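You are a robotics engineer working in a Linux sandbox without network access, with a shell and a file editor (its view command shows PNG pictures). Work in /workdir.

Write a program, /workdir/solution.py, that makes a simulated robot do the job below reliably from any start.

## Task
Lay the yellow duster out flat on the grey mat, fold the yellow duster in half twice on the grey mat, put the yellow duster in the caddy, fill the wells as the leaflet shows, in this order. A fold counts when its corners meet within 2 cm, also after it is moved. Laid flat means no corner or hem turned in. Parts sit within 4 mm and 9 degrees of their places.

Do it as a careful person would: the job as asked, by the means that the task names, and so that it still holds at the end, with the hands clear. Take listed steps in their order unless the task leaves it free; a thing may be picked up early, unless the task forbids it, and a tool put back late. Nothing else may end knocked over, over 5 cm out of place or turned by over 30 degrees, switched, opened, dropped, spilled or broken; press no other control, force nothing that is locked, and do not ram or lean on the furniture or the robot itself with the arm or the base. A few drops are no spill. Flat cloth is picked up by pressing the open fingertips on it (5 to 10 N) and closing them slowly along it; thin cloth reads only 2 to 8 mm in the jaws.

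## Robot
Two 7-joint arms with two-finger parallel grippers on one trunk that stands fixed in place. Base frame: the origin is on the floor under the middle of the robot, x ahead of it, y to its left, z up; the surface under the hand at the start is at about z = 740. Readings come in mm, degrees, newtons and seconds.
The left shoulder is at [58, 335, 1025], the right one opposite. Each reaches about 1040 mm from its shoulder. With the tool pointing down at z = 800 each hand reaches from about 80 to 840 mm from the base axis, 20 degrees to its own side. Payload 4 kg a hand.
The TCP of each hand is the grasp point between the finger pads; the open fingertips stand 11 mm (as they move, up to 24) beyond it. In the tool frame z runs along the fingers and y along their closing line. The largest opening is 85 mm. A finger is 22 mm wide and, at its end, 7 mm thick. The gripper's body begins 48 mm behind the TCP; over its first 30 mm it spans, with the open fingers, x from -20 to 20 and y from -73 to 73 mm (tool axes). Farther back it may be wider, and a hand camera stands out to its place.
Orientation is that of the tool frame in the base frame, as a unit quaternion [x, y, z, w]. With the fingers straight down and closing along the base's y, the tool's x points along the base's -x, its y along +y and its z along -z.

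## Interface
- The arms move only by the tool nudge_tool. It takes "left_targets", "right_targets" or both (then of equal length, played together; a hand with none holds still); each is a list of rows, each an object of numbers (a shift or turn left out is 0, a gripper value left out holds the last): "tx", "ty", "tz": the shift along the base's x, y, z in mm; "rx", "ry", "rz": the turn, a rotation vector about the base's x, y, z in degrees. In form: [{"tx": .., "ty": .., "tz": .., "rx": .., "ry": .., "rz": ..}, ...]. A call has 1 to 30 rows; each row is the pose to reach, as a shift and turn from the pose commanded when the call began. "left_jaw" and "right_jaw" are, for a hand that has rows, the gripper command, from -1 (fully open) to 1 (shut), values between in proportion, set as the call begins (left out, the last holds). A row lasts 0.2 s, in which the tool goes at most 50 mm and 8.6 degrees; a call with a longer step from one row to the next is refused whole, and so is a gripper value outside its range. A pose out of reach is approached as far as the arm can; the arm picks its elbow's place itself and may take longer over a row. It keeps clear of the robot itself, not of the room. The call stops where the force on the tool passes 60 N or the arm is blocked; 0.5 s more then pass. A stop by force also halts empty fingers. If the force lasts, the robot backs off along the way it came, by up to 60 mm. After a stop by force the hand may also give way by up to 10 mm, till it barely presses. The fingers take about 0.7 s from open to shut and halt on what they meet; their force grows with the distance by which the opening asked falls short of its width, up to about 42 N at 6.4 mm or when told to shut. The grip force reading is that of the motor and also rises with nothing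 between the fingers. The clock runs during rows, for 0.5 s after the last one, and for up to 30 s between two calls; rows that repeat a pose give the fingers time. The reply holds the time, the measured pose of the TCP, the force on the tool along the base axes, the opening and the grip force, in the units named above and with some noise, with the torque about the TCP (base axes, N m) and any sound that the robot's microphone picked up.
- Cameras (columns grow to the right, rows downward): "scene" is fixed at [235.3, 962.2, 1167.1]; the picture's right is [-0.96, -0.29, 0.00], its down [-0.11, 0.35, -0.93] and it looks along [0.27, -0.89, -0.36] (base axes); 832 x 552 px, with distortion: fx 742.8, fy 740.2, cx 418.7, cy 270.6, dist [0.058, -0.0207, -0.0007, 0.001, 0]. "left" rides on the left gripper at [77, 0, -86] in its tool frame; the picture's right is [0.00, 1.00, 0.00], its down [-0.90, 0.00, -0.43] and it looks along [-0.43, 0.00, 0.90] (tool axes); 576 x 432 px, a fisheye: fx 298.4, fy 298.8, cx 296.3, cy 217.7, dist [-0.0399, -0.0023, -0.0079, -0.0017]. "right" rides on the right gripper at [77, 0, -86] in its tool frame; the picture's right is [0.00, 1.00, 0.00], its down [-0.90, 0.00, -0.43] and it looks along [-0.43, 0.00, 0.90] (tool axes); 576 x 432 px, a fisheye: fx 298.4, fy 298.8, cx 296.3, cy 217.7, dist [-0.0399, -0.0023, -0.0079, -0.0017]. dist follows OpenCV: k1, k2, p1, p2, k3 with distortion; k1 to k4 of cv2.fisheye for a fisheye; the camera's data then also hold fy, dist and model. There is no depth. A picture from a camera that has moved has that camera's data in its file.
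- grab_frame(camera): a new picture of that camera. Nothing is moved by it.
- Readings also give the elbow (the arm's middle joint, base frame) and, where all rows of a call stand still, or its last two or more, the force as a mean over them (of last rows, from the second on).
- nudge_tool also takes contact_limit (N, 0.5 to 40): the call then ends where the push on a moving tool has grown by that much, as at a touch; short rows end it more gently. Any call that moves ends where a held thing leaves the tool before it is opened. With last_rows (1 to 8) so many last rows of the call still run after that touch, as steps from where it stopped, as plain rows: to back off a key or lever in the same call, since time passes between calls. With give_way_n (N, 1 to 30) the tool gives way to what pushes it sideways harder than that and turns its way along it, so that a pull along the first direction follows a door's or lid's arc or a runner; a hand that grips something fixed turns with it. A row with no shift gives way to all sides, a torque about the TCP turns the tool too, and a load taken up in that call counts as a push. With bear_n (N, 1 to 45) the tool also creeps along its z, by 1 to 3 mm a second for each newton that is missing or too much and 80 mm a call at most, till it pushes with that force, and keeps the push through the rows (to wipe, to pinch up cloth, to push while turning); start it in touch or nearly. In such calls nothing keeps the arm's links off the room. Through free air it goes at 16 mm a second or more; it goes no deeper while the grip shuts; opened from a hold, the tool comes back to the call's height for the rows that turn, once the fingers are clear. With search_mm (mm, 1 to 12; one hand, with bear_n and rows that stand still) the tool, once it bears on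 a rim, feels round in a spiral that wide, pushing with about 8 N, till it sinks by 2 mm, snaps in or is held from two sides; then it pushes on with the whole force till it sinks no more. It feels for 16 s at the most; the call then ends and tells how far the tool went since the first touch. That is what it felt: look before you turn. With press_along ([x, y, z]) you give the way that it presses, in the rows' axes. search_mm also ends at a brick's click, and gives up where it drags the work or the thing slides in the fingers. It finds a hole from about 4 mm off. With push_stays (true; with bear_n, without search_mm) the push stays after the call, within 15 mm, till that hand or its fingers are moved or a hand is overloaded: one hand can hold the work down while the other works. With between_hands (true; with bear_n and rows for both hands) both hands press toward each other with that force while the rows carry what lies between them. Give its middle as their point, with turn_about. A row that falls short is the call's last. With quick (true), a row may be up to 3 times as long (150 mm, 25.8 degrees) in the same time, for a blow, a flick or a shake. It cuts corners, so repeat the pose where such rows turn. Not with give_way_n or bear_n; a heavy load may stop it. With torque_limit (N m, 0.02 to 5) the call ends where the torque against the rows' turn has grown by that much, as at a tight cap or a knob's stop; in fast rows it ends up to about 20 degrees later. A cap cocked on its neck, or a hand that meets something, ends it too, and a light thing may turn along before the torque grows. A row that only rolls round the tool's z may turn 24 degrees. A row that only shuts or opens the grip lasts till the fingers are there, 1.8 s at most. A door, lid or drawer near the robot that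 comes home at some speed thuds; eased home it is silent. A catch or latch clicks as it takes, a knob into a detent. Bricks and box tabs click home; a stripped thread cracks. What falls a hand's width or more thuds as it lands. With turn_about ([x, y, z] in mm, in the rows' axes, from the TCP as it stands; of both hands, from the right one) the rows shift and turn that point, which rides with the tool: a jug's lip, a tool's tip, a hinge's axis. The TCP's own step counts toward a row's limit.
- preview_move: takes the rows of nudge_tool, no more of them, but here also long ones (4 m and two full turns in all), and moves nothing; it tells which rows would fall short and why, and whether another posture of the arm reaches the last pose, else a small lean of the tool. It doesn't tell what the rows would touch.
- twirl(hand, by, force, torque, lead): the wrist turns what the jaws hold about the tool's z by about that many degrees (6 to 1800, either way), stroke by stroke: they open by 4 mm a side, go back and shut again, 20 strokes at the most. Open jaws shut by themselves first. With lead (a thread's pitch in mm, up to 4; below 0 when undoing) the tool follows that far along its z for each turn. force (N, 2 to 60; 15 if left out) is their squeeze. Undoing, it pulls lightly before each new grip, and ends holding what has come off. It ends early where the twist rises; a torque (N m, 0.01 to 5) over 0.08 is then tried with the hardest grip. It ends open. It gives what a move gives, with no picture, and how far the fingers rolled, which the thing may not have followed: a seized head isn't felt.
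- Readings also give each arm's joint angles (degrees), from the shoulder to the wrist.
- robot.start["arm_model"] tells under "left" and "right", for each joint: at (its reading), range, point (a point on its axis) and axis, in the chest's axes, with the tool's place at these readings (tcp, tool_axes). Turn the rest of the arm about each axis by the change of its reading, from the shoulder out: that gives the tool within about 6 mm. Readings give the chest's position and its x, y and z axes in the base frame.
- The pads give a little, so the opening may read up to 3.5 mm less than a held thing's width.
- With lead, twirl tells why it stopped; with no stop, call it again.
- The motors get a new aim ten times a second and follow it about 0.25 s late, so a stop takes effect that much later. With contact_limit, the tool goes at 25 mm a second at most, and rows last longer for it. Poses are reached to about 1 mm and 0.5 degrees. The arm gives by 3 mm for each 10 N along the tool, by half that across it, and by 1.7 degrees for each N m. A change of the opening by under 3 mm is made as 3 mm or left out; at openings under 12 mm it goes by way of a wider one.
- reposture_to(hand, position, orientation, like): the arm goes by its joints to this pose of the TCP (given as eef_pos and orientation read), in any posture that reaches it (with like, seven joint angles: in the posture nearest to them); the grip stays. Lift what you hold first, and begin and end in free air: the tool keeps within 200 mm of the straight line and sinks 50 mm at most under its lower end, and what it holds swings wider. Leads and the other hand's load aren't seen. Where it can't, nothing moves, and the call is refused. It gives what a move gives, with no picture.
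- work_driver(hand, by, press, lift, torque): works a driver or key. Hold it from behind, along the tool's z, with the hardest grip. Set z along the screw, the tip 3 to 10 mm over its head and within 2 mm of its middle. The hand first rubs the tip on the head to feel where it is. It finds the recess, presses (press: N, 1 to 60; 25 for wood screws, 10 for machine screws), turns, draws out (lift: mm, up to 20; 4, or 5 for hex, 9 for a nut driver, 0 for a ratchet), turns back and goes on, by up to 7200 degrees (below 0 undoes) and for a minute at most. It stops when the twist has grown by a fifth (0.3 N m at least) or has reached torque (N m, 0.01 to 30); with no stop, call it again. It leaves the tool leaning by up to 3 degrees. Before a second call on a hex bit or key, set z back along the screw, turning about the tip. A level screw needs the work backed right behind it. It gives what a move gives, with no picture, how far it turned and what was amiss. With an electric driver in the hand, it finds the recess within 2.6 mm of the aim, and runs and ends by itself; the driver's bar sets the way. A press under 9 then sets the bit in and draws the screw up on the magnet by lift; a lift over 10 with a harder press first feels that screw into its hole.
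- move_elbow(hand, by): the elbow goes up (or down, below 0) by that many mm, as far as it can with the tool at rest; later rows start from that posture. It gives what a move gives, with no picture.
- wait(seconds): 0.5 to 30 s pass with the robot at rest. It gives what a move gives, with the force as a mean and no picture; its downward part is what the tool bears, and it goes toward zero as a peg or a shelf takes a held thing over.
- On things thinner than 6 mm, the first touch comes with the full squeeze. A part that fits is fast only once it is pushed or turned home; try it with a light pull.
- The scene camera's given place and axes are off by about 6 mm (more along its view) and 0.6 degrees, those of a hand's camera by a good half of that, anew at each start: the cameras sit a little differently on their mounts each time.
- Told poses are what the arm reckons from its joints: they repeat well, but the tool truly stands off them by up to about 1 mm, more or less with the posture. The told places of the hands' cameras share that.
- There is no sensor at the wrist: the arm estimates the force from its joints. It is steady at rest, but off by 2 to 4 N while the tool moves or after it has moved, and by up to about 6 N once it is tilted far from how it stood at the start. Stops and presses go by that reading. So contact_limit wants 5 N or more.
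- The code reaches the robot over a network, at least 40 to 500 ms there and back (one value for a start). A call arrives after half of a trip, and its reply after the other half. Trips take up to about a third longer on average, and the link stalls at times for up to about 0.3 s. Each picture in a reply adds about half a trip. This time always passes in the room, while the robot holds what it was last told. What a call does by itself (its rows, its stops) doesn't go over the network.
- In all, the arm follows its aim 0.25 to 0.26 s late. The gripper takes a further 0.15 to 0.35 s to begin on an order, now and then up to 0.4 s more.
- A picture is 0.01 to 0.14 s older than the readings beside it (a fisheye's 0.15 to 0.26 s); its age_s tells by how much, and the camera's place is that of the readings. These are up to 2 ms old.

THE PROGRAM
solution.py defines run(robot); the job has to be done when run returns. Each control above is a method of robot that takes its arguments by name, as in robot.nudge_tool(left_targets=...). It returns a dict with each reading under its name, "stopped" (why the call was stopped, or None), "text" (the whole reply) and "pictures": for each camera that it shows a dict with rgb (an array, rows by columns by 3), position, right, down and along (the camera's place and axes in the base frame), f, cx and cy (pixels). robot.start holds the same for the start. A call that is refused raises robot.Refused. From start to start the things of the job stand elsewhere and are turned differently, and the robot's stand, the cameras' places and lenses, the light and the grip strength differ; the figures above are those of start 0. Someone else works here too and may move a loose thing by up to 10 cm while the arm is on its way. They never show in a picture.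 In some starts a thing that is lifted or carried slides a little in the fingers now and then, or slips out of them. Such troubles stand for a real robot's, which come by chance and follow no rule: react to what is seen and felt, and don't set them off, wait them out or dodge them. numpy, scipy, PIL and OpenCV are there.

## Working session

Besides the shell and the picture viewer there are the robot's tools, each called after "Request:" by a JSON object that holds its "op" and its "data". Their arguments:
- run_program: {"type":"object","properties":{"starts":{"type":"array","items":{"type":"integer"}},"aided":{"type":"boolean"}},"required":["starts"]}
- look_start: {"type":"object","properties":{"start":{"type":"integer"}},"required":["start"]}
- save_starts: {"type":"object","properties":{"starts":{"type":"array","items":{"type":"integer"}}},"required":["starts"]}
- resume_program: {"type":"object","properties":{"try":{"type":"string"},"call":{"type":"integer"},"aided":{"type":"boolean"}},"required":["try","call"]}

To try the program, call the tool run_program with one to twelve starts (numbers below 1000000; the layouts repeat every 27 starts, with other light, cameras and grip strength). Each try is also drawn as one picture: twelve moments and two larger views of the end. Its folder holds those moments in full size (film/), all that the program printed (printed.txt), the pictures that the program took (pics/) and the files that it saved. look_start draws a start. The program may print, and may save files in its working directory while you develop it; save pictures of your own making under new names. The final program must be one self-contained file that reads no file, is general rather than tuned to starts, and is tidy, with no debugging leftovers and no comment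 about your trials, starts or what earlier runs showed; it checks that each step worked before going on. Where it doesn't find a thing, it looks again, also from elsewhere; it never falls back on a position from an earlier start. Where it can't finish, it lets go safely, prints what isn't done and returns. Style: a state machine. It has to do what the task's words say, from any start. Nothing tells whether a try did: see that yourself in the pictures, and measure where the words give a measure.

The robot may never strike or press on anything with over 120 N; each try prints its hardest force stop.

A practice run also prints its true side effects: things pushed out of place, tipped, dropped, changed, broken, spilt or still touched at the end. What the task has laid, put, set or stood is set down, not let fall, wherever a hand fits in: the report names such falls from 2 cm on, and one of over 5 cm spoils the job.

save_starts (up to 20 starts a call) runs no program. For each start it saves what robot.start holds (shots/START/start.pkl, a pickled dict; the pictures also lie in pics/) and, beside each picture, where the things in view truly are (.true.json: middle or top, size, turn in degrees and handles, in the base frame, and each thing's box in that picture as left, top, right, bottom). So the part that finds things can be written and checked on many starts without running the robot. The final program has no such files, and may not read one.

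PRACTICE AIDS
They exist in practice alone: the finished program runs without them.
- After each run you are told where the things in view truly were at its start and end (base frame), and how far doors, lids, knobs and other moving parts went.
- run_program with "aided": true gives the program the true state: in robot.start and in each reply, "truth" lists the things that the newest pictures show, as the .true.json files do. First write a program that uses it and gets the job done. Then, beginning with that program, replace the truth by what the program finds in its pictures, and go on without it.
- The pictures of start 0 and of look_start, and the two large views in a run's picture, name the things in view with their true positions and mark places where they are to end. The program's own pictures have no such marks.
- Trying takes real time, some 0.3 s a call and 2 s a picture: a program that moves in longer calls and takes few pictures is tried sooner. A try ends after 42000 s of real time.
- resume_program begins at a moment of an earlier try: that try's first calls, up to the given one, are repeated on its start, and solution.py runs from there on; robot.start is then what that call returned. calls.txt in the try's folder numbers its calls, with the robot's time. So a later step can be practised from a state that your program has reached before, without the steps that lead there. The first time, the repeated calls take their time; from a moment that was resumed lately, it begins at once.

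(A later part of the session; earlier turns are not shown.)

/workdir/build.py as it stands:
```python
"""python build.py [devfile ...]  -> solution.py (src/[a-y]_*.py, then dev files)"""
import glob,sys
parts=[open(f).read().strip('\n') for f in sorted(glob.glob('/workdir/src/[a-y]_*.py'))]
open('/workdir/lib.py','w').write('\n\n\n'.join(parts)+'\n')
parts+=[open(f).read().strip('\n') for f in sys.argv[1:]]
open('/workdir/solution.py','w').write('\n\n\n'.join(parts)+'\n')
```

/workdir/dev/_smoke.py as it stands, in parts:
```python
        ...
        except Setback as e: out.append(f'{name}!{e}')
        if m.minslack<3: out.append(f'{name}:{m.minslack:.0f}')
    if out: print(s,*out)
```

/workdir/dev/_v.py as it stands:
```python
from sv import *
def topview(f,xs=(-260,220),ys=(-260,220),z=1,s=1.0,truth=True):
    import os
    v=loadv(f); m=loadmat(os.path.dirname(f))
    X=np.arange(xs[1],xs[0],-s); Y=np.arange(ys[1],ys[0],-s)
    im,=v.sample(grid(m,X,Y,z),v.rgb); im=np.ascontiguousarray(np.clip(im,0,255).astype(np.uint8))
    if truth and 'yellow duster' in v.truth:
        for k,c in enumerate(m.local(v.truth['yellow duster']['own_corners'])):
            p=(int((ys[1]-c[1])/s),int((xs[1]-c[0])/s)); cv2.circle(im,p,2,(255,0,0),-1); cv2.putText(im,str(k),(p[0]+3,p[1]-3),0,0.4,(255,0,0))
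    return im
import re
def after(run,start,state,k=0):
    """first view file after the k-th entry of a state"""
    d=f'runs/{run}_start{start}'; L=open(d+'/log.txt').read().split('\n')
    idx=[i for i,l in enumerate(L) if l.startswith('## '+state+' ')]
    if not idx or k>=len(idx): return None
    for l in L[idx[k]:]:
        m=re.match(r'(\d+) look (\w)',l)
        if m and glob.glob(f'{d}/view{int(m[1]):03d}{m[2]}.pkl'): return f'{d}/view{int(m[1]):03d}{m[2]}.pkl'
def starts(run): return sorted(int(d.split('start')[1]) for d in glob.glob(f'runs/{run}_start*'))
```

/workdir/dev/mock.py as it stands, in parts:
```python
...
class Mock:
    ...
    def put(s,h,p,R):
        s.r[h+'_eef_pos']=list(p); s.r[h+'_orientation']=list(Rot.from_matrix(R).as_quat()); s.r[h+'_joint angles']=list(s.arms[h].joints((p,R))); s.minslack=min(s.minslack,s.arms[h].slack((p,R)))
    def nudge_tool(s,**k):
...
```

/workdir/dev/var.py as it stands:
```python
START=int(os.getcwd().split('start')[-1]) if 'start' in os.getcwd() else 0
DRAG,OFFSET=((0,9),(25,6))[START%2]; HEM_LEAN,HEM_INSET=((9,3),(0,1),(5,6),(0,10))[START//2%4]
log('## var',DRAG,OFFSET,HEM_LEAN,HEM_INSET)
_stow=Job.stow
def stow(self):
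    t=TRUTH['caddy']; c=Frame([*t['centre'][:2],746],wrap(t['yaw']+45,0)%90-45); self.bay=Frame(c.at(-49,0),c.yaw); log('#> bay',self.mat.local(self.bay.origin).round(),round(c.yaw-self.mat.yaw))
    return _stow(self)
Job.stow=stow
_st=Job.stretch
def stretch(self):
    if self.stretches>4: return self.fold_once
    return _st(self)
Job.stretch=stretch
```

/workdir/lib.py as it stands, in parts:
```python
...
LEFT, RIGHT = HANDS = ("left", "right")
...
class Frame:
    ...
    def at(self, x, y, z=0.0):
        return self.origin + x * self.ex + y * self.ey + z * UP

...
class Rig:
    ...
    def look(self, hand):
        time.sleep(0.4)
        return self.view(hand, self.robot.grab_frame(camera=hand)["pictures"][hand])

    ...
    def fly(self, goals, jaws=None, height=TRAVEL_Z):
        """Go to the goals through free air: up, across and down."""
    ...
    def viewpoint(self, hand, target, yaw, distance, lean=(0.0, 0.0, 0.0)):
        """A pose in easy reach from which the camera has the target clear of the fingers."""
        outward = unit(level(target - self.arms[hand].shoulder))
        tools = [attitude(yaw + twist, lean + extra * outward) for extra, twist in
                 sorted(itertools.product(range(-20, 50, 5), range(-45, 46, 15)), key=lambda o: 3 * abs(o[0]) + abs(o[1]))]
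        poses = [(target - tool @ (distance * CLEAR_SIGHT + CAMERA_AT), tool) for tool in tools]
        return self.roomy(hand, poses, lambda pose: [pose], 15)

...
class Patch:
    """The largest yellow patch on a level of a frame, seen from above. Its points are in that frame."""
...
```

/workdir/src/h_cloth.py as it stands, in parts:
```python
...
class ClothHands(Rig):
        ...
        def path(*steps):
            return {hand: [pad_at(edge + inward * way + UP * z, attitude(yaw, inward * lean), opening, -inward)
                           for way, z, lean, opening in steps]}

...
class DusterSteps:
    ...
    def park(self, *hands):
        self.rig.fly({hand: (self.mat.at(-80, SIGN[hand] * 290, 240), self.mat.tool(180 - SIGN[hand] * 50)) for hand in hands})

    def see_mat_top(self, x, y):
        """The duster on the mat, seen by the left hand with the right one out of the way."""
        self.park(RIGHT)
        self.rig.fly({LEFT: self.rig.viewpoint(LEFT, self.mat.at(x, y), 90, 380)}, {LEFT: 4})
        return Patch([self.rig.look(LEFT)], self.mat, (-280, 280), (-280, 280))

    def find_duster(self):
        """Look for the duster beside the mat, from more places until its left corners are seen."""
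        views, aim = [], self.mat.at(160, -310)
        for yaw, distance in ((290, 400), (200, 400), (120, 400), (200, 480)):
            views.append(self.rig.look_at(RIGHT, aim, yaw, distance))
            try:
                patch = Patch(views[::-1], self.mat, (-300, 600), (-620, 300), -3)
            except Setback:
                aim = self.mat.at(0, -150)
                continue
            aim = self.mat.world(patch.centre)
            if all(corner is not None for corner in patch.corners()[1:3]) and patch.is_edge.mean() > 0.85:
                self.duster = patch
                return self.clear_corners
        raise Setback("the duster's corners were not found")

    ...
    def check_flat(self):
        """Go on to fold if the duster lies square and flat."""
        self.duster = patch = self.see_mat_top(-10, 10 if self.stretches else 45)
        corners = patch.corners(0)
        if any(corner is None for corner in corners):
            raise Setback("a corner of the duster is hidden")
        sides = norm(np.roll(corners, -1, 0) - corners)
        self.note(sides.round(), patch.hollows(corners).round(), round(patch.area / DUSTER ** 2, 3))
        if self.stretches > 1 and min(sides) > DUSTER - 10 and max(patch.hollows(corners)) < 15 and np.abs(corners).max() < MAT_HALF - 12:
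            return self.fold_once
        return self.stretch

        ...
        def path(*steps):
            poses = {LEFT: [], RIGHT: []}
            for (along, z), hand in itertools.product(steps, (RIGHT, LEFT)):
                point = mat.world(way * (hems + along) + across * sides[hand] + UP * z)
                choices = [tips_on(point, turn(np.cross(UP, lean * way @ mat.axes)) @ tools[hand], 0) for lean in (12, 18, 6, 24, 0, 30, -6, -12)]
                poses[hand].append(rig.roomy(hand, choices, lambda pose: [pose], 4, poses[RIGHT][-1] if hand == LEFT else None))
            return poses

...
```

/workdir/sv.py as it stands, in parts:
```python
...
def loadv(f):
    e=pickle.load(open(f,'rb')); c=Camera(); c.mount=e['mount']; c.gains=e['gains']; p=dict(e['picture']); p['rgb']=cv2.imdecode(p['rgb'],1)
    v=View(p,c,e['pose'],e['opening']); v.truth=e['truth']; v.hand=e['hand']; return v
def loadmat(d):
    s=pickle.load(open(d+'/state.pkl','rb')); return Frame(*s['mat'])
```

```bash
cd /workdir && sed -i 's/s.minslack=min(s.minslack,s.arms\[h\].slack((p,R)))/sl=s.arms[h].slack((p,R)); s.worst=(h,np.round(p).tolist(),np.round(s.r[h+"_joint angles"]).tolist()) if sl<s.minslack else s.worst; s.minslack=min(s.minslack,sl)/' dev/mock.py && sed -i "s/out.append(f'{name}:{m.minslack:.0f}')/out.append(f'{name}:{m.minslack:.0f} {m.worst}')/; s/m.minslack<3/m.minslack<0/" dev/_smoke.py && python -c "exec(open('dev/_smoke.py').read())"
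```

```text
3 fold_twice:-3 ('left', [340.0, 31.0, 786.0], [50.0, 32.0, 0.0, 131.0, -51.0, -4.0, -178.0])
7 fold_twice:-4 ('left', [334.0, 31.0, 786.0], [51.0, 32.0, -0.0, 132.0, -49.0, -5.0, 179.0])
10 fold_twice:-3 ('left', [340.0, 60.0, 795.0], [48.0, 30.0, 0.0, 135.0, -54.0, -5.0, -178.0])
12 fold_twice:-3 ('left', [338.0, 16.0, 791.0], [52.0, 32.0, 0.0, 131.0, -57.0, -5.0, -178.0])
13 fold_twice:-3 ('left', [447.0, 78.0, 795.0], [31.0, 34.0, -0.0, 122.0, -32.0, 6.0, -178.0]) check_packet:-1 ('right', [596.0, 66.0, 880.0], [34.0, 69.0, -0.0, 19.0, -6.0, 99.0, -39.0])
15 fold_twice:-1 ('left', [281.0, 48.0, 783.0], [59.0, 31.0, 0.0, 138.0, -56.0, -9.0, 176.0])
16 check_flat:-2 ('right', [674.0, 124.0, 880.0], [41.0, 70.0, -0.0, 18.0, 10.0, 82.0, -43.0])
21 check_flat:-1 ('right', [723.0, 25.0, 880.0], [31.0, 69.0, -0.0, 19.0, 5.0, 83.0, -30.0])
22 check_flat:-3 ('right', [722.0, 33.0, 880.0], [31.0, 70.0, 0.0, 17.0, 5.0, 84.0, -27.0])
23 fold_twice:-4 ('left', [294.0, 23.0, 786.0], [59.0, 31.0, -0.0, 135.0, -60.0, -8.0, 179.0])
24 fold_twice:-3 ('left', [351.0, 19.0, 791.0], [50.0, 32.0, -0.0, 130.0, -54.0, -4.0, -178.0])
```

Request:
{"op": "run_program", "data": {"starts": [200,201,202,203,204,205,206,207], "aided": true}}

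```text
start 200: the program ran to its end; ended at 156 s after 62 calls; force stops 0; side effects: none; picture: runs/079_start200/film.png
truly, at the start (base frame, mm): yellow duster middle [735.0, -456.0, 741.0], its own corners [[940.0, -537.0, 741.0], [815.0, -262.0, 742.0], [538.0, -385.0, 741.0], [680.0, -541.0, 749.0]], 98% lying open; grey mat top [595.0, -101.0, 744.0], turned -86.0 degrees; caddy top [531.0, 220.0, 746.0], turned -90.0 degrees; caddy middle [580.0, 220.0, 755.0], turned -90.0 degrees; silver paint bottle middle [399.0, 395.0, 755.0], turned -94.0 degrees; gold paint bottle middle [690.0, 476.0, 783.0], turned -159.0 degrees; black paint bottle middle [716.0, 368.0, 783.0], turned -123.0 degrees; white glue bottle middle [648.0, 557.0, 757.0], turned -7.0 degrees; red paint dauber middle [423.0, 445.0, 770.0], turned -60.0 degrees; blue paint dauber middle [628.0, 443.0, 776.0], turned 170.0 degrees; green paint dauber middle [520.0, 338.0, 769.0], turned 103.0 degrees; orange paint dauber middle [580.0, 337.0, 770.0], turned 56.0 degrees; bottle board middle [595.0, 421.0, 743.0], turned -93.0 degrees; grey mat middle [595.0, -101.0, 742.0], turned -86.0 degrees; caddy leaflet middle [908.0, 171.0, 873.0], turned -87.0 degrees
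truly, at the end (base frame, mm): yellow duster middle [597.0, -100.0, 745.0], its own corners [[767.0, -240.0, 745.0], [736.0, 60.0, 747.0], [436.0, 34.0, 748.0], [466.0, -263.0, 745.0]], 100% lying open; grey mat top [595.0, -101.0, 744.0], turned -86.0 degrees; caddy top [531.0, 220.0, 746.0], turned -90.0 degrees; caddy middle [580.0, 220.0, 755.0], turned -90.0 degrees; silver paint bottle middle [399.0, 395.0, 755.0], turned -94.0 degrees; gold paint bottle middle [690.0, 476.0, 783.0], turned -159.0 degrees; black paint bottle middle [716.0, 368.0, 783.0], turned -123.0 degrees; white glue bottle middle [648.0, 557.0, 757.0], turned -7.0 degrees; red paint dauber middle [423.0, 445.0, 770.0], turned -60.0 degrees; blue paint dauber middle [628.0, 443.0, 776.0], turned 170.0 degrees; green paint dauber middle [520.0, 338.0, 769.0], turned 103.0 degrees; orange paint dauber middle [580.0, 337.0, 770.0], turned 56.0 degrees; grey mat middle [595.0, -101.0, 742.0], turned -86.0 degrees
fold_once: an edge of the duster is hidden

start 201: the program ran to its end; ended at 152 s after 64 calls; force stops 0; side effects: none; picture: runs/079_start201/film.png
truly, at the start (base frame, mm): yellow duster middle [648.0, -307.0, 741.0], its own corners [[828.0, -436.0, 741.0], [778.0, -138.0, 742.0], [478.0, -182.0, 745.0], [528.0, -480.0, 741.0]], 100% lying open; grey mat top [490.0, -22.0, 744.0], turned -88.0 degrees; caddy top [446.0, 322.0, 746.0], turned -93.0 degrees; caddy middle [495.0, 319.0, 755.0], turned -93.0 degrees; silver paint bottle middle [366.0, 499.0, 783.0], turned -55.0 degrees; gold paint bottle middle [452.0, 579.0, 783.0], turned -13.0 degrees; black paint bottle middle [551.0, 499.0, 783.0], turned -14.0 degrees; white glue bottle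 middle [679.0, 522.0, 772.0], turned 68.0 degrees; red paint dauber middle [583.0, 583.0, 776.0], turned -178.0 degrees; blue paint dauber middle [338.0, 558.0, 776.0], turned 150.0 degrees; green paint dauber middle [390.0, 635.0, 751.0], turned -176.0 degrees; orange paint dauber middle [429.0, 528.0, 776.0], turned -91.0 degrees; grey mat middle [490.0, -22.0, 742.0], turned -88.0 degrees; bottle board middle [468.0, 527.0, 743.0], turned -87.0 degrees; caddy leaflet middle [807.0, 350.0, 873.0], turned -86.0 degrees
truly, at the end (base frame, mm): yellow duster middle [492.0, -20.0, 745.0], its own corners [[657.0, -168.0, 745.0], [639.0, 133.0, 747.0], [338.0, 123.0, 747.0], [354.0, -178.0, 745.0]], 100% lying open; grey mat top [490.0, -22.0, 744.0], turned -88.0 degrees; caddy top [446.0, 322.0, 746.0], turned -93.0 degrees; caddy middle [495.0, 319.0, 755.0], turned -93.0 degrees; silver paint bottle middle [366.0, 499.0, 783.0], turned -55.0 degrees; gold paint bottle middle [452.0, 579.0, 783.0], turned -13.0 degrees; black paint bottle middle [551.0, 499.0, 783.0], turned -14.0 degrees; white glue bottle middle [679.0, 522.0, 772.0], turned 68.0 degrees; red paint dauber middle [583.0, 583.0, 776.0], turned -178.0 degrees; blue paint dauber middle [338.0, 558.0, 776.0], turned 150.0 degrees; green paint dauber middle [390.0, 635.0, 751.0], turned -176.0 degrees; orange paint dauber middle [429.0, 528.0, 776.0], turned -91.0 degrees; grey mat middle [490.0, -22.0, 742.0], turned -88.0 degrees
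fold_once: an edge of the duster is hidden

start 202: the program ran to its end; ended at 141 s after 60 calls; force stops 0; side effects: none; picture: runs/079_start202/film.png
truly, at the start (base frame, mm): yellow duster middle [786.0, -355.0, 740.0], its own corners [[957.0, -493.0, 739.0], [924.0, -192.0, 742.0], [622.0, -225.0, 741.0], [667.0, -493.0, 704.0]], 100% lying open; grey mat top [592.0, -7.0, 744.0], turned -94.0 degrees; caddy top [560.0, 335.0, 746.0], turned -90.0 degrees; caddy middle [609.0, 335.0, 755.0], turned -90.0 degrees; silver paint bottle middle [532.0, 494.0, 783.0], turned 15.0 degrees; gold paint bottle middle [662.0, 578.0, 783.0], turned 151.0 degrees; black paint bottle middle [592.0, 584.0, 783.0], turned -35.0 degrees; white glue bottle middle [680.0, 496.0, 792.0], turned -94.0 degrees; red paint dauber middle [523.0, 599.0, 776.0], turned 41.0 degrees; blue paint dauber middle [754.0, 498.0, 751.0], turned 88.0 degrees; green paint dauber middle [609.0, 486.0, 776.0], turned 121.0 degrees; orange paint dauber middle [455.0, 556.0, 776.0], turned -38.0 degrees; bottle board middle [577.0, 536.0, 743.0], turned -94.0 degrees; grey mat middle [592.0, -7.0, 742.0], turned -94.0 degrees
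truly, at the end (base frame, mm): yellow duster middle [595.0, -7.0, 745.0], its own corners [[742.0, -169.0, 745.0], [757.0, 131.0, 748.0], [455.0, 150.0, 748.0], [441.0, -151.0, 745.0]], 100% lying open; grey mat top [592.0, -7.0, 744.0], turned -94.0 degrees; caddy top [560.0, 335.0, 746.0], turned -90.0 degrees; caddy middle [609.0, 335.0, 755.0], turned -90.0 degrees; silver paint bottle middle [532.0, 494.0, 783.0], turned 15.0 degrees; gold paint bottle middle [662.0, 578.0, 783.0], turned 151.0 degrees; black paint bottle middle [592.0, 584.0, 783.0], turned -35.0 degrees; white glue bottle middle [680.0, 496.0, 792.0], turned -94.0 degrees; red paint dauber middle [523.0, 599.0, 776.0], turned 41.0 degrees; blue paint dauber middle [754.0, 498.0, 751.0], turned 88.0 degrees; green paint dauber middle [609.0, 486.0, 776.0], turned 121.0 degrees; orange paint dauber middle [455.0, 556.0, 776.0], turned -38.0 degrees; grey mat middle [592.0, -7.0, 742.0], turned -94.0 degrees
fold_once: an edge of the duster is hidden

start 203: the program ran to its end; ended at 134 s after 60 calls; force stops 0; side effects: none; picture: runs/079_start203/film.png
truly, at the start (base frame, mm): yellow duster middle [827.0, -425.0, 741.0], its own corners [[1011.0, -545.0, 741.0], [949.0, -252.0, 742.0], [652.0, -308.0, 741.0], [714.0, -597.0, 732.0]], 100% lying open; grey mat top [641.0, -110.0, 744.0], turned -87.0 degrees; caddy top [577.0, 206.0, 746.0], turned -90.0 degrees; caddy middle [626.0, 207.0, 755.0], turned -90.0 degrees; silver paint bottle middle [556.0, 330.0, 773.0], turned 21.0 degrees; gold paint bottle middle [720.0, 382.0, 783.0], turned -38.0 degrees; black paint bottle middle [487.0, 478.0, 783.0], turned 78.0 degrees; white glue bottle middle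 [847.0, 419.0, 757.0], turned 83.0 degrees; red paint dauber middle [684.0, 515.0, 751.0], turned 179.0 degrees; blue paint dauber middle [531.0, 432.0, 776.0], turned -104.0 degrees; green paint dauber middle [641.0, 515.0, 751.0], turned 1.0 degrees; orange paint dauber middle [612.0, 366.0, 776.0], turned -115.0 degrees; bottle board middle [630.0, 420.0, 743.0], turned -90.0 degrees; grey mat middle [641.0, -110.0, 742.0], turned -87.0 degrees
truly, at the end (base frame, mm): yellow duster middle [641.0, -111.0, 745.0], its own corners [[806.0, -256.0, 745.0], [786.0, 44.0, 748.0], [484.0, 30.0, 747.0], [504.0, -271.0, 745.0]], 100% lying open; grey mat top [641.0, -110.0, 744.0], turned -87.0 degrees; caddy middle [626.0, 207.0, 755.0], turned -90.0 degrees; silver paint bottle middle [556.0, 330.0, 773.0], turned 21.0 degrees; gold paint bottle middle [720.0, 382.0, 783.0], turned -38.0 degrees; black paint bottle middle [487.0, 478.0, 783.0], turned 78.0 degrees; white glue bottle middle [847.0, 419.0, 757.0], turned 83.0 degrees; red paint dauber middle [684.0, 515.0, 751.0], turned 179.0 degrees; blue paint dauber middle [531.0, 432.0, 776.0], turned -104.0 degrees; green paint dauber middle [641.0, 515.0, 751.0], turned 1.0 degrees; orange paint dauber middle [612.0, 366.0, 776.0], turned -115.0 degrees; grey mat middle [641.0, -110.0, 742.0], turned -87.0 degrees
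fold_once: an edge of the duster is hidden

start 204: the program ran to its end; ended at 146 s after 61 calls; force stops 0; side effects: none; picture: runs/079_start204/film.png
truly, at the start (base frame, mm): yellow duster middle [539.0, -368.0, 741.0], its own corners [[748.0, -438.0, 741.0], [611.0, -168.0, 745.0], [339.0, -302.0, 741.0], [476.0, -543.0, 709.0]], 100% lying open; grey mat top [432.0, -71.0, 744.0], turned -90.0 degrees; caddy top [392.0, 263.0, 746.0], turned -91.0 degrees; caddy middle [441.0, 262.0, 755.0], turned -91.0 degrees; silver paint bottle middle [409.0, 580.0, 755.0], turned -2.0 degrees; gold paint bottle middle [552.0, 576.0, 755.0], turned -5.0 degrees; black paint bottle middle [471.0, 589.0, 755.0], turned 178.0 degrees; white glue bottle middle [524.0, 471.0, 792.0], turned -59.0 degrees; red paint dauber middle [610.0, 406.0, 751.0], turned 89.0 degrees; blue paint dauber middle [447.0, 476.0, 776.0], turned -124.0 degrees; green paint dauber middle [341.0, 441.0, 776.0], turned 83.0 degrees; orange paint dauber middle [302.0, 582.0, 751.0], turned -178.0 degrees; grey mat middle [432.0, -71.0, 742.0], turned -90.0 degrees; bottle board middle [430.0, 470.0, 743.0], turned -90.0 degrees; caddy leaflet middle [761.0, 240.0, 873.0], turned -87.0 degrees
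truly, at the end (base frame, mm): yellow duster middle [429.0, -74.0, 745.0], its own corners [[587.0, -228.0, 745.0], [582.0, 73.0, 747.0], [281.0, 75.0, 748.0], [285.0, -225.0, 745.0]], 100% lying open; grey mat top [432.0, -71.0, 744.0], turned -90.0 degrees; caddy top [392.0, 263.0, 746.0], turned -91.0 degrees; caddy middle [441.0, 262.0, 755.0], turned -91.0 degrees; silver paint bottle middle [409.0, 580.0, 755.0], turned -2.0 degrees; gold paint bottle middle [552.0, 576.0, 755.0], turned -5.0 degrees; black paint bottle middle [471.0, 589.0, 755.0], turned 178.0 degrees; white glue bottle middle [524.0, 471.0, 792.0], turned -59.0 degrees; red paint dauber middle [610.0, 406.0, 751.0], turned 89.0 degrees; blue paint dauber middle [447.0, 476.0, 776.0], turned -124.0 degrees; green paint dauber middle [341.0, 441.0, 776.0], turned 83.0 degrees; orange paint dauber middle [302.0, 582.0, 751.0], turned -178.0 degrees; grey mat middle [432.0, -71.0, 742.0], turned -90.0 degrees
fold_once: an edge of the duster is hidden

start 205: the program ran to its end; ended at 131 s after 56 calls; force stops 0; side effects: none; picture: runs/079_start205/film.png
truly, at the start (base frame, mm): yellow duster middle [748.0, -341.0, 741.0], its own corners [[927.0, -468.0, 741.0], [874.0, -170.0, 742.0], [576.0, -224.0, 741.0], [636.0, -499.0, 765.0]], 100% lying open; grey mat top [533.0, -19.0, 744.0], turned -92.0 degrees; caddy top [503.0, 311.0, 746.0], turned -91.0 degrees; caddy middle [552.0, 310.0, 755.0], turned -91.0 degrees; silver paint bottle middle [565.0, 488.0, 783.0], turned -90.0 degrees; gold paint bottle middle [420.0, 543.0, 783.0], turned -97.0 degrees; black paint bottle middle [724.0, 488.0, 755.0], turned -90.0 degrees; white glue bottle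 middle [438.0, 489.0, 792.0], turned -126.0 degrees; red paint dauber middle [587.0, 552.0, 776.0], turned -175.0 degrees; blue paint dauber middle [709.0, 578.0, 751.0], turned 90.0 degrees; green paint dauber middle [372.0, 499.0, 770.0], turned 180.0 degrees; orange paint dauber middle [508.0, 615.0, 751.0], turned 179.0 degrees; bottle board middle [530.0, 520.0, 743.0], turned -90.0 degrees; grey mat middle [533.0, -19.0, 742.0], turned -92.0 degrees
truly, at the end (base frame, mm): yellow duster middle [534.0, -19.0, 745.0], its own corners [[687.0, -177.0, 745.0], [690.0, 125.0, 747.0], [389.0, 134.0, 748.0], [386.0, -167.0, 745.0]], 100% lying open; grey mat top [533.0, -19.0, 744.0], turned -92.0 degrees; caddy top [503.0, 311.0, 746.0], turned -91.0 degrees; caddy middle [552.0, 310.0, 755.0], turned -91.0 degrees; silver paint bottle middle [565.0, 488.0, 783.0], turned -90.0 degrees; gold paint bottle middle [420.0, 543.0, 783.0], turned -97.0 degrees; black paint bottle middle [724.0, 488.0, 755.0], turned -90.0 degrees; white glue bottle middle [438.0, 489.0, 792.0], turned -126.0 degrees; red paint dauber middle [587.0, 552.0, 776.0], turned -175.0 degrees; blue paint dauber middle [709.0, 578.0, 751.0], turned 90.0 degrees; green paint dauber middle [372.0, 499.0, 770.0], turned 180.0 degrees; orange paint dauber middle [508.0, 615.0, 751.0], turned 179.0 degrees; grey mat middle [533.0, -19.0, 742.0], turned -92.0 degrees
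fold_once: an edge of the duster is hidden

start 206: the program ran to its end; ended at 149 s after 57 calls; force stops 0; side effects: none; picture: runs/079_start206/film.png
truly, at the start (base frame, mm): yellow duster middle [662.0, -500.0, 741.0], its own corners [[869.0, -579.0, 741.0], [741.0, -304.0, 742.0], [465.0, -428.0, 741.0], [604.0, -600.0, 746.0]], 100% lying open; grey mat top [495.0, -170.0, 744.0], turned -88.0 degrees; caddy top [431.0, 170.0, 746.0], turned -90.0 degrees; caddy middle [480.0, 170.0, 755.0], turned -90.0 degrees; silver paint bottle middle [516.0, 360.0, 783.0], turned -82.0 degrees; gold paint bottle middle [576.0, 432.0, 783.0], turned -82.0 degrees; black paint bottle middle [488.0, 415.0, 783.0], turned 65.0 degrees; white glue bottle middle [672.0, 373.0, 757.0], turned -59.0 degrees; red paint dauber middle [415.0, 364.0, 776.0], turned -47.0 degrees; blue paint dauber middle [368.0, 405.0, 776.0], turned -82.0 degrees; green paint dauber middle [338.0, 359.0, 776.0], turned -118.0 degrees; orange paint dauber middle [382.0, 318.0, 776.0], turned -78.0 degrees; grey mat middle [495.0, -170.0, 742.0], turned -88.0 degrees; bottle board middle [477.0, 387.0, 743.0], turned -82.0 degrees; caddy leaflet middle [803.0, 181.0, 873.0], turned -88.0 degrees
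truly, at the end (base frame, mm): yellow duster middle [496.0, -169.0, 745.0], its own corners [[663.0, -313.0, 745.0], [639.0, -14.0, 747.0], [339.0, -30.0, 748.0], [362.0, -328.0, 745.0]], 100% lying open; grey mat top [495.0, -170.0, 744.0], turned -88.0 degrees; caddy top [431.0, 170.0, 746.0], turned -90.0 degrees; caddy middle [480.0, 170.0, 755.0], turned -90.0 degrees; silver paint bottle middle [516.0, 360.0, 783.0], turned -82.0 degrees; gold paint bottle middle [576.0, 432.0, 783.0], turned -82.0 degrees; black paint bottle middle [488.0, 415.0, 783.0], turned 65.0 degrees; white glue bottle middle [672.0, 373.0, 757.0], turned -59.0 degrees; red paint dauber middle [415.0, 364.0, 776.0], turned -47.0 degrees; blue paint dauber middle [368.0, 405.0, 776.0], turned -82.0 degrees; green paint dauber middle [338.0, 359.0, 776.0], turned -118.0 degrees; orange paint dauber middle [382.0, 318.0, 776.0], turned -78.0 degrees; grey mat middle [495.0, -170.0, 742.0], turned -88.0 degrees
fold_once: an edge of the duster is hidden

start 207: the program ran to its end; ended at 135 s after 57 calls; force stops 0; side effects: none; picture: runs/079_start207/film.png
truly, at the start (base frame, mm): yellow duster middle [758.0, -410.0, 741.0], its own corners [[964.0, -493.0, 741.0], [844.0, -215.0, 742.0], [563.0, -330.0, 741.0], [687.0, -599.0, 760.0]], 100% lying open; grey mat top [533.0, -101.0, 744.0], turned -90.0 degrees; caddy top [504.0, 211.0, 746.0], turned -87.0 degrees; caddy middle [553.0, 214.0, 755.0], turned -87.0 degrees; silver paint bottle middle [551.0, 393.0, 783.0], turned -1.0 degrees; gold paint bottle middle [638.0, 469.0, 783.0], turned 7.0 degrees; black paint bottle middle [491.0, 468.0, 783.0], turned 94.0 degrees; white glue bottle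 middle [620.0, 376.0, 792.0], turned -90.0 degrees; red paint dauber middle [536.0, 446.0, 776.0], turned -110.0 degrees; blue paint dauber middle [432.0, 436.0, 776.0], turned -72.0 degrees; green paint dauber middle [698.0, 368.0, 751.0], turned 93.0 degrees; orange paint dauber middle [379.0, 495.0, 770.0], turned -16.0 degrees; grey mat middle [533.0, -101.0, 742.0], turned -90.0 degrees; bottle board middle [515.0, 409.0, 743.0], turned -90.0 degrees
truly, at the end (base frame, mm): yellow duster middle [533.0, -102.0, 745.0], its own corners [[692.0, -255.0, 745.0], [683.0, 44.0, 746.0], [383.0, 45.0, 749.0], [389.0, -257.0, 745.0]], 100% lying open; grey mat top [533.0, -101.0, 744.0], turned -90.0 degrees; caddy top [504.0, 211.0, 746.0], turned -87.0 degrees; caddy middle [553.0, 214.0, 755.0], turned -87.0 degrees; silver paint bottle middle [551.0, 393.0, 783.0], turned -1.0 degrees; gold paint bottle middle [638.0, 469.0, 783.0], turned 7.0 degrees; black paint bottle middle [491.0, 468.0, 783.0], turned 94.0 degrees; white glue bottle middle [620.0, 376.0, 792.0], turned -90.0 degrees; red paint dauber middle [536.0, 446.0, 776.0], turned -110.0 degrees; blue paint dauber middle [432.0, 436.0, 776.0], turned -72.0 degrees; green paint dauber middle [698.0, 368.0, 751.0], turned 93.0 degrees; orange paint dauber middle [379.0, 495.0, 770.0], turned -16.0 degrees; grey mat middle [533.0, -101.0, 742.0], turned -90.0 degrees
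fold_once: an edge of the duster is hidden
```

```bash
cd /workdir && python - <<'E'
s=open('src/h_cloth.py').read()
a=s.index('    def see_mat_top'); b=s.index('    def find_duster')
s=s[:a]+'''    def see_mat_top(self, x, y):
        """The duster on the mat, seen by the left hand from more places until its whole outline is known."""
        self.park(RIGHT)
        views = []
        for shift in ((0, 25), (0, -35), (0, 85), (-80, 0), (80, 0)):
            self.rig.fly({LEFT: self.rig.viewpoint(LEFT, self.mat.at(x + shift[0], y + shift[1]), 90, 380)}, {LEFT: 4})
            views.append(self.rig.look(LEFT))
            patch = Patch(views, self.mat, (-300, 300), (-300, 300))
            if patch.is_edge.all():
                break
        return patch

'''+s[b:]
s=s.replace('self.see_mat_top(-10, 10 if self.stretches else 45)','self.see_mat_top(-10, (30, 0, 15)[min(self.stretches, 2)])')
open('src/h_cloth.py','w').write(s)
E
python build.py dev/log.py dev/var.py && python -c "exec(open('dev/_smoke.py').read())" | grep '!'; python - <<'E'
exec(open('dev/_v.py').read())
import os
f=after('079',200,'check_flat',2); v=loadv(f); m=loadmat(os.path.dirname(f))
# merged views work on real data?
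f2=after('079',200,'check_flat',0); p=Patch([v],m,(-300,300),(-300,300)); print(p.is_edge.mean(), p.outline[~p.is_edge].min(0), p.outline[~p.is_edge].max(0))
E
```

```text
0.8424878836833603 [-55. 107.   1.] [ 83. 145.   1.]
```

Request:
{"op": "run_program", "data": {"starts": [208,209,210,211,212,213,214,215], "aided": true}}

```text
start 208: the program ran to its end; ended at 300 s after 148 calls; force stops 0; side effects: none; picture: runs/080_start208/film.png
truly, at the start (base frame, mm): yellow duster middle [697.0, -361.0, 740.0], its own corners [[893.0, -461.0, 741.0], [796.0, -174.0, 742.0], [508.0, -271.0, 741.0], [620.0, -462.0, 753.0]], 99% lying open; grey mat top [545.0, -10.0, 744.0], turned -91.0 degrees; caddy top [478.0, 308.0, 746.0], turned -91.0 degrees; caddy middle [527.0, 307.0, 755.0], turned -91.0 degrees; silver paint bottle middle [575.0, 460.0, 783.0], turned -141.0 degrees; gold paint bottle middle [688.0, 628.0, 755.0], turned -18.0 degrees; black paint bottle middle [490.0, 525.0, 783.0], turned 73.0 degrees; white glue bottle middle [737.0, 480.0, 757.0], turned 93.0 degrees; red paint dauber middle [538.0, 433.0, 751.0], turned 64.0 degrees; blue paint dauber middle [425.0, 527.0, 776.0], turned -22.0 degrees; green paint dauber middle [632.0, 546.0, 776.0], turned -180.0 degrees; orange paint dauber middle [345.0, 501.0, 751.0], turned -89.0 degrees; grey mat middle [545.0, -10.0, 742.0], turned -91.0 degrees; bottle board middle [530.0, 520.0, 743.0], turned -90.0 degrees
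truly, at the end (base frame, mm): yellow duster middle [468.0, 319.0, 754.0], its own corners [[519.0, 241.0, 749.0], [516.0, 258.0, 746.0], [524.0, 215.0, 750.0], [552.0, 258.0, 750.0]], 29% lying open; grey mat top [545.0, -10.0, 744.0], turned -91.0 degrees; caddy top [478.0, 308.0, 746.0], turned -91.0 degrees; caddy middle [527.0, 307.0, 755.0], turned -91.0 degrees; silver paint bottle middle [575.0, 460.0, 783.0], turned -141.0 degrees; gold paint bottle middle [688.0, 628.0, 755.0], turned -18.0 degrees; black paint bottle middle [490.0, 525.0, 783.0], turned 73.0 degrees; white glue bottle middle [737.0, 480.0, 757.0], turned 93.0 degrees; red paint dauber middle [538.0, 433.0, 751.0], turned 64.0 degrees; blue paint dauber middle [425.0, 527.0, 776.0], turned -22.0 degrees; green paint dauber middle [632.0, 546.0, 776.0], turned -180.0 degrees; orange paint dauber middle [345.0, 501.0, 751.0], turned -89.0 degrees; bottle board middle [530.0, 520.0, 743.0], turned -90.0 degrees; grey mat middle [545.0, -10.0, 742.0], turned -91.0 degrees; caddy leaflet middle [866.0, 366.0, 873.0], turned -96.0 degrees

start 209: the program ran to its end; ended at 313 s after 144 calls; force stops 0; side effects: none; picture: runs/080_start209/film.png
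truly, at the start (base frame, mm): yellow duster middle [712.0, -327.0, 741.0], its own corners [[922.0, -394.0, 741.0], [782.0, -126.0, 742.0], [511.0, -264.0, 741.0], [663.0, -499.0, 749.0]], 100% lying open; grey mat top [543.0, 10.0, 744.0], turned -92.0 degrees; caddy top [481.0, 320.0, 746.0], turned -90.0 degrees; caddy middle [530.0, 320.0, 755.0], turned -90.0 degrees; silver paint bottle middle [534.0, 457.0, 783.0], turned 175.0 degrees; gold paint bottle middle [418.0, 488.0, 783.0], turned 33.0 degrees; black paint bottle middle [659.0, 534.0, 783.0], turned -180.0 degrees; white glue bottle middle [492.0, 560.0, 792.0], turned 50.0 degrees; red paint dauber middle [406.0, 539.0, 776.0], turned 17.0 degrees; blue paint dauber middle [545.0, 505.0, 776.0], turned -4.0 degrees; green paint dauber middle [491.0, 435.0, 772.0], turned 12.0 degrees; orange paint dauber middle [651.0, 580.0, 776.0], turned 179.0 degrees; grey mat middle [543.0, 10.0, 742.0], turned -92.0 degrees; bottle board middle [523.0, 515.0, 743.0], turned -90.0 degrees
truly, at the end (base frame, mm): yellow duster middle [462.0, 276.0, 763.0], its own corners [[504.0, 257.0, 770.0], [520.0, 249.0, 749.0], [393.0, 179.0, 751.0], [418.0, 155.0, 766.0]], 28% lying open; grey mat top [543.0, 10.0, 744.0], turned -92.0 degrees; caddy top [481.0, 320.0, 746.0], turned -90.0 degrees; caddy middle [530.0, 320.0, 755.0], turned -90.0 degrees; silver paint bottle middle [534.0, 457.0, 783.0], turned 175.0 degrees; gold paint bottle middle [418.0, 488.0, 783.0], turned 33.0 degrees; black paint bottle middle [659.0, 534.0, 783.0], turned -180.0 degrees; white glue bottle middle [492.0, 560.0, 792.0], turned 50.0 degrees; red paint dauber middle [406.0, 539.0, 776.0], turned 17.0 degrees; blue paint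 dauber middle [545.0, 505.0, 776.0], turned -4.0 degrees; green paint dauber middle [491.0, 435.0, 772.0], turned 13.0 degrees; orange paint dauber middle [651.0, 580.0, 776.0], turned 179.0 degrees; bottle board middle [523.0, 515.0, 743.0], turned -90.0 degrees; grey mat middle [543.0, 10.0, 742.0], turned -92.0 degrees; caddy leaflet middle [873.0, 274.0, 873.0], turned -96.0 degrees

start 210: the program ran to its end; ended at 298 s after 150 calls; force stops 0; side effects: none; picture: runs/080_start210/film.png
truly, at the start (base frame, mm): yellow duster middle [807.0, -435.0, 741.0], its own corners [[990.0, -553.0, 741.0], [924.0, -257.0, 742.0], [629.0, -328.0, 741.0], [709.0, -598.0, 719.0]], 100% lying open; grey mat top [588.0, -125.0, 744.0], turned -89.0 degrees; caddy top [518.0, 210.0, 746.0], turned -88.0 degrees; caddy middle [567.0, 211.0, 755.0], turned -88.0 degrees; silver paint bottle middle [618.0, 361.0, 783.0], turned -133.0 degrees; gold paint bottle middle [736.0, 431.0, 777.0], turned 92.0 degrees; black paint bottle middle [607.0, 417.0, 783.0], turned -161.0 degrees; white glue bottle middle [710.0, 378.0, 792.0], turned -159.0 degrees; red paint dauber middle [569.0, 523.0, 751.0], turned 3.0 degrees; blue paint dauber middle [564.0, 462.0, 776.0], turned -2.0 degrees; green paint dauber middle [445.0, 383.0, 776.0], turned 34.0 degrees; orange paint dauber middle [490.0, 330.0, 768.0], turned -102.0 degrees; bottle board middle [568.0, 420.0, 743.0], turned -90.0 degrees; grey mat middle [588.0, -125.0, 742.0], turned -89.0 degrees
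truly, at the end (base frame, mm): yellow duster middle [502.0, 207.0, 758.0], its own corners [[560.0, 146.0, 757.0], [531.0, 137.0, 748.0], [577.0, 130.0, 748.0], [586.0, 162.0, 751.0]], 24% lying open; grey mat top [588.0, -125.0, 744.0], turned -89.0 degrees; caddy top [518.0, 210.0, 746.0], turned -88.0 degrees; caddy middle [567.0, 211.0, 755.0], turned -88.0 degrees; silver paint bottle middle [618.0, 361.0, 783.0], turned -133.0 degrees; gold paint bottle middle [736.0, 431.0, 777.0], turned 92.0 degrees; black paint bottle middle [607.0, 417.0, 783.0], turned -161.0 degrees; white glue bottle middle [710.0, 378.0, 792.0], turned -159.0 degrees; red paint dauber middle [569.0, 523.0, 751.0], turned 3.0 degrees; blue paint dauber middle [564.0, 462.0, 776.0], turned -2.0 degrees; green paint dauber middle [445.0, 383.0, 776.0], turned 34.0 degrees; orange paint dauber middle [490.0, 330.0, 768.0], turned -102.0 degrees; bottle board middle [568.0, 420.0, 743.0], turned -90.0 degrees; grey mat middle [588.0, -125.0, 742.0], turned -89.0 degrees; caddy leaflet middle [917.0, 253.0, 873.0], turned -97.0 degrees

start 211: the program ran to its end; ended at 282 s after 147 calls; force stops 0; side effects: none; picture: runs/080_start211/film.png
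truly, at the start (base frame, mm): yellow duster middle [771.0, -455.0, 740.0], its own corners [[966.0, -560.0, 741.0], [877.0, -271.0, 742.0], [585.0, -356.0, 741.0], [685.0, -599.0, 763.0]], 100% lying open; grey mat top [595.0, -124.0, 744.0], turned -86.0 degrees; caddy top [528.0, 214.0, 746.0], turned -88.0 degrees; caddy middle [577.0, 216.0, 755.0], turned -88.0 degrees; silver paint bottle middle [631.0, 457.0, 783.0], turned 150.0 degrees; gold paint bottle middle [711.0, 434.0, 783.0], turned -167.0 degrees; black paint bottle middle [493.0, 527.0, 755.0], turned 178.0 degrees; white glue bottle middle [606.0, 376.0, 792.0], turned 28.0 degrees; red paint dauber middle [496.0, 361.0, 776.0], turned 30.0 degrees; blue paint dauber middle [699.0, 525.0, 751.0], turned 178.0 degrees; green paint dauber middle [453.0, 441.0, 776.0], turned 150.0 degrees; orange paint dauber middle [720.0, 377.0, 776.0], turned -115.0 degrees; grey mat middle [595.0, -124.0, 742.0], turned -86.0 degrees; bottle board middle [587.0, 419.0, 743.0], turned -88.0 degrees; caddy leaflet middle [917.0, 267.0, 873.0], turned -95.0 degrees
truly, at the end (base frame, mm): yellow duster middle [513.0, 219.0, 761.0], its own corners [[585.0, 191.0, 780.0], [529.0, 157.0, 747.0], [588.0, 145.0, 761.0], [584.0, 175.0, 747.0]], 25% lying open; grey mat top [595.0, -124.0, 744.0], turned -86.0 degrees; caddy top [528.0, 214.0, 746.0], turned -88.0 degrees; caddy middle [577.0, 216.0, 755.0], turned -88.0 degrees; silver paint bottle middle [631.0, 457.0, 783.0], turned 150.0 degrees; gold paint bottle middle [711.0, 434.0, 783.0], turned -167.0 degrees; black paint bottle middle [493.0, 527.0, 755.0], turned 178.0 degrees; white glue bottle middle [606.0, 376.0, 792.0], turned 28.0 degrees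; red paint dauber middle [496.0, 361.0, 776.0], turned 30.0 degrees; blue paint dauber middle [699.0, 525.0, 751.0], turned 178.0 degrees; green paint dauber middle [453.0, 441.0, 776.0], turned 150.0 degrees; orange paint dauber middle [720.0, 377.0, 776.0], turned -115.0 degrees; bottle board middle [587.0, 419.0, 743.0], turned -88.0 degrees; grey mat middle [595.0, -124.0, 742.0], turned -86.0 degrees; caddy leaflet middle [917.0, 267.0, 873.0], turned -95.0 degrees

start 212: the program ran to its end; ended at 309 s after 152 calls; force stops 0; side effects: none; picture: runs/080_start212/film.png
truly, at the start (base frame, mm): yellow duster middle [632.0, -336.0, 740.0], its own corners [[802.0, -477.0, 741.0], [772.0, -176.0, 742.0], [470.0, -201.0, 741.0], [502.0, -496.0, 728.0]], 100% lying open; grey mat top [445.0, 0.0, 744.0], turned -89.0 degrees; caddy top [368.0, 320.0, 746.0], turned -94.0 degrees; caddy middle [416.0, 316.0, 755.0], turned -94.0 degrees; silver paint bottle middle [545.0, 493.0, 783.0], turned 55.0 degrees; gold paint bottle middle [581.0, 569.0, 783.0], turned 25.0 degrees; black paint bottle middle [492.0, 583.0, 783.0], turned 63.0 degrees; white glue bottle middle [336.0, 591.0, 792.0], turned -34.0 degrees; red paint dauber middle [499.0, 515.0, 776.0], turned -180.0 degrees; blue paint dauber middle [430.0, 621.0, 751.0], turned 176.0 degrees; green paint dauber middle [398.0, 551.0, 776.0], turned 179.0 degrees; orange paint dauber middle [272.0, 530.0, 770.0], turned -174.0 degrees; bottle board middle [439.0, 525.0, 743.0], turned -95.0 degrees; grey mat middle [445.0, 0.0, 742.0], turned -89.0 degrees; caddy leaflet middle [766.0, 309.0, 873.0], turned -94.0 degrees
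truly, at the end (base frame, mm): yellow duster middle [364.0, 327.0, 761.0], its own corners [[411.0, 252.0, 765.0], [402.0, 278.0, 746.0], [435.0, 276.0, 747.0], [438.0, 257.0, 750.0]], 23% lying open; grey mat top [445.0, 0.0, 744.0], turned -89.0 degrees; caddy top [368.0, 320.0, 746.0], turned -94.0 degrees; caddy middle [416.0, 316.0, 755.0], turned -94.0 degrees; silver paint bottle middle [545.0, 493.0, 783.0], turned 55.0 degrees; gold paint bottle middle [581.0, 569.0, 783.0], turned 25.0 degrees; black paint bottle middle [492.0, 583.0, 783.0], turned 63.0 degrees; white glue bottle middle [336.0, 591.0, 792.0], turned -34.0 degrees; red paint dauber middle [499.0, 515.0, 776.0], turned -180.0 degrees; blue paint dauber middle [430.0, 621.0, 751.0], turned 176.0 degrees; green paint dauber middle [398.0, 551.0, 776.0], turned 179.0 degrees; orange paint dauber middle [272.0, 530.0, 770.0], turned -174.0 degrees; bottle board middle [439.0, 525.0, 743.0], turned -95.0 degrees; grey mat middle [445.0, 0.0, 742.0], turned -89.0 degrees; caddy leaflet middle [766.0, 309.0, 873.0], turned -94.0 degrees

start 213: the program ran to its end; ended at 350 s after 157 calls; force stops 0; side effects: none; picture: runs/080_start213/film.png
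truly, at the start (base frame, mm): yellow duster middle [580.0, -332.0, 741.0], its own corners [[796.0, -380.0, 741.0], [632.0, -127.0, 746.0], [374.0, -287.0, 741.0], [537.0, -499.0, 769.0]], 100% lying open; grey mat top [502.0, 2.0, 744.0], turned -89.0 degrees; caddy top [447.0, 313.0, 746.0], turned -92.0 degrees; caddy middle [496.0, 312.0, 755.0], turned -92.0 degrees; silver paint bottle middle [402.0, 533.0, 783.0], turned 97.0 degrees; gold paint bottle middle [596.0, 593.0, 783.0], turned -41.0 degrees; black paint bottle middle [432.0, 487.0, 783.0], turned 25.0 degrees; white glue bottle middle [382.0, 659.0, 757.0], turned -165.0 degrees; red paint dauber middle [590.0, 451.0, 770.0], turned 144.0 degrees; blue paint dauber middle [456.0, 627.0, 751.0], turned 12.0 degrees; green paint dauber middle [504.0, 441.0, 751.0], turned -144.0 degrees; orange paint dauber middle [477.0, 514.0, 776.0], turned 53.0 degrees; grey mat middle [502.0, 2.0, 742.0], turned -89.0 degrees; bottle board middle [510.0, 541.0, 743.0], turned -78.0 degrees; caddy leaflet middle [816.0, 351.0, 873.0], turned -88.0 degrees
truly, at the end (base frame, mm): yellow duster middle [445.0, 325.0, 756.0], its own corners [[488.0, 258.0, 758.0], [491.0, 253.0, 747.0], [526.0, 247.0, 747.0], [516.0, 255.0, 750.0]], 27% lying open; grey mat top [502.0, 2.0, 744.0], turned -89.0 degrees; caddy top [447.0, 313.0, 746.0], turned -92.0 degrees; caddy middle [496.0, 312.0, 755.0], turned -92.0 degrees; silver paint bottle middle [402.0, 533.0, 783.0], turned 97.0 degrees; gold paint bottle middle [596.0, 593.0, 783.0], turned -41.0 degrees; black paint bottle middle [432.0, 487.0, 783.0], turned 25.0 degrees; white glue bottle middle [382.0, 659.0, 757.0], turned -165.0 degrees; red paint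 dauber middle [590.0, 451.0, 770.0], turned 144.0 degrees; blue paint dauber middle [456.0, 627.0, 751.0], turned 12.0 degrees; green paint dauber middle [504.0, 441.0, 751.0], turned -144.0 degrees; orange paint dauber middle [477.0, 514.0, 776.0], turned 53.0 degrees; bottle board middle [510.0, 541.0, 743.0], turned -78.0 degrees; grey mat middle [502.0, 2.0, 742.0], turned -89.0 degrees; caddy leaflet middle [816.0, 351.0, 873.0], turned -88.0 degrees

start 214: the program ran to its end; ended at 302 s after 146 calls; force stops 0; side effects: none; picture: runs/080_start214/film.png
truly, at the start (base frame, mm): yellow duster middle [707.0, -308.0, 741.0], its own corners [[927.0, -333.0, 741.0], [737.0, -97.0, 743.0], [498.0, -284.0, 741.0], [687.0, -499.0, 765.0]], 100% lying open; grey mat top [545.0, -1.0, 744.0], turned -91.0 degrees; caddy top [473.0, 314.0, 746.0], turned -92.0 degrees; caddy middle [522.0, 312.0, 755.0], turned -92.0 degrees; silver paint bottle middle [568.0, 494.0, 783.0], turned -87.0 degrees; gold paint bottle middle [720.0, 540.0, 755.0], turned 92.0 degrees; black paint bottle middle [570.0, 546.0, 783.0], turned -2.0 degrees; white glue bottle middle [646.0, 474.0, 792.0], turned -123.0 degrees; red paint dauber middle [464.0, 620.0, 751.0], turned -176.0 degrees; blue paint dauber middle [372.0, 488.0, 770.0], turned 78.0 degrees; green paint dauber middle [480.0, 433.0, 768.0], turned 178.0 degrees; orange paint dauber middle [645.0, 626.0, 751.0], turned -176.0 degrees; grey mat middle [545.0, -1.0, 742.0], turned -91.0 degrees; bottle board middle [531.0, 524.0, 743.0], turned -87.0 degrees
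truly, at the end (base frame, mm): yellow duster middle [442.0, 277.0, 763.0], its own corners [[530.0, 298.0, 747.0], [470.0, 232.0, 749.0], [386.0, 138.0, 745.0], [422.0, 169.0, 748.0]], 32% lying open; grey mat top [545.0, -1.0, 744.0], turned -91.0 degrees; caddy top [473.0, 314.0, 746.0], turned -92.0 degrees; caddy middle [522.0, 312.0, 755.0], turned -92.0 degrees; silver paint bottle middle [568.0, 494.0, 783.0], turned -87.0 degrees; gold paint bottle middle [720.0, 540.0, 755.0], turned 92.0 degrees; black paint bottle middle [570.0, 546.0, 783.0], turned -2.0 degrees; white glue bottle middle [646.0, 474.0, 792.0], turned -123.0 degrees; red paint dauber middle [464.0, 620.0, 751.0], turned -176.0 degrees; blue paint dauber middle [372.0, 488.0, 770.0], turned 78.0 degrees; green paint dauber middle [483.0, 432.0, 769.0], turned -179.0 degrees; orange paint dauber middle [645.0, 626.0, 751.0], turned -176.0 degrees; bottle board middle [531.0, 524.0, 743.0], turned -87.0 degrees; grey mat middle [545.0, -1.0, 742.0], turned -91.0 degrees; caddy leaflet middle [850.0, 279.0, 873.0], turned -89.0 degrees

start 215: the program ran to its end; ended at 249 s after 122 calls; force stops 0; side effects: sk cloth is still touched; picture: runs/080_start215/film.png
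truly, at the start (base frame, mm): yellow duster middle [759.0, -429.0, 741.0], its own corners [[909.0, -593.0, 740.0], [921.0, -291.0, 742.0], [618.0, -273.0, 745.0], [606.0, -575.0, 741.0]], 100% lying open; grey mat top [544.0, -117.0, 744.0], turned -92.0 degrees; caddy top [467.0, 214.0, 746.0], turned -93.0 degrees; caddy middle [516.0, 212.0, 755.0], turned -93.0 degrees; silver paint bottle middle [574.0, 425.0, 783.0], turned 177.0 degrees; gold paint bottle middle [643.0, 483.0, 783.0], turned 122.0 degrees; black paint bottle middle [526.0, 419.0, 783.0], turned 74.0 degrees; white glue bottle middle [647.0, 400.0, 792.0], turned -121.0 degrees; red paint dauber middle [443.0, 483.0, 776.0], turned -163.0 degrees; blue paint dauber middle [548.0, 344.0, 751.0], turned -176.0 degrees; green paint dauber middle [390.0, 426.0, 776.0], turned -105.0 degrees; orange paint dauber middle [547.0, 488.0, 776.0], turned 114.0 degrees; grey mat middle [544.0, -117.0, 742.0], turned -92.0 degrees; bottle board middle [514.0, 439.0, 743.0], turned -88.0 degrees; caddy leaflet middle [869.0, 203.0, 873.0], turned -91.0 degrees
truly, at the end (base frame, mm): yellow duster middle [478.0, -120.0, 754.0], its own corners [[573.0, -240.0, 745.0], [556.0, -15.0, 745.0], [530.0, 30.0, 746.0], [541.0, -263.0, 745.0]], 47% lying open; grey mat top [544.0, -117.0, 744.0], turned -91.0 degrees; caddy top [467.0, 214.0, 746.0], turned -93.0 degrees; caddy middle [516.0, 212.0, 755.0], turned -93.0 degrees; silver paint bottle middle [574.0, 425.0, 783.0], turned 177.0 degrees; gold paint bottle middle [643.0, 483.0, 783.0], turned 122.0 degrees; black paint bottle middle [526.0, 419.0, 783.0], turned 74.0 degrees; white glue bottle middle [647.0, 400.0, 792.0], turned -121.0 degrees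; red paint dauber middle [443.0, 483.0, 776.0], turned -163.0 degrees; blue paint dauber middle [548.0, 344.0, 751.0], turned -176.0 degrees; green paint dauber middle [390.0, 426.0, 776.0], turned -105.0 degrees; orange paint dauber middle [547.0, 488.0, 776.0], turned 114.0 degrees; grey mat middle [544.0, -117.0, 742.0], turned -91.0 degrees
fold_twice: the left hand does not hold the duster
```

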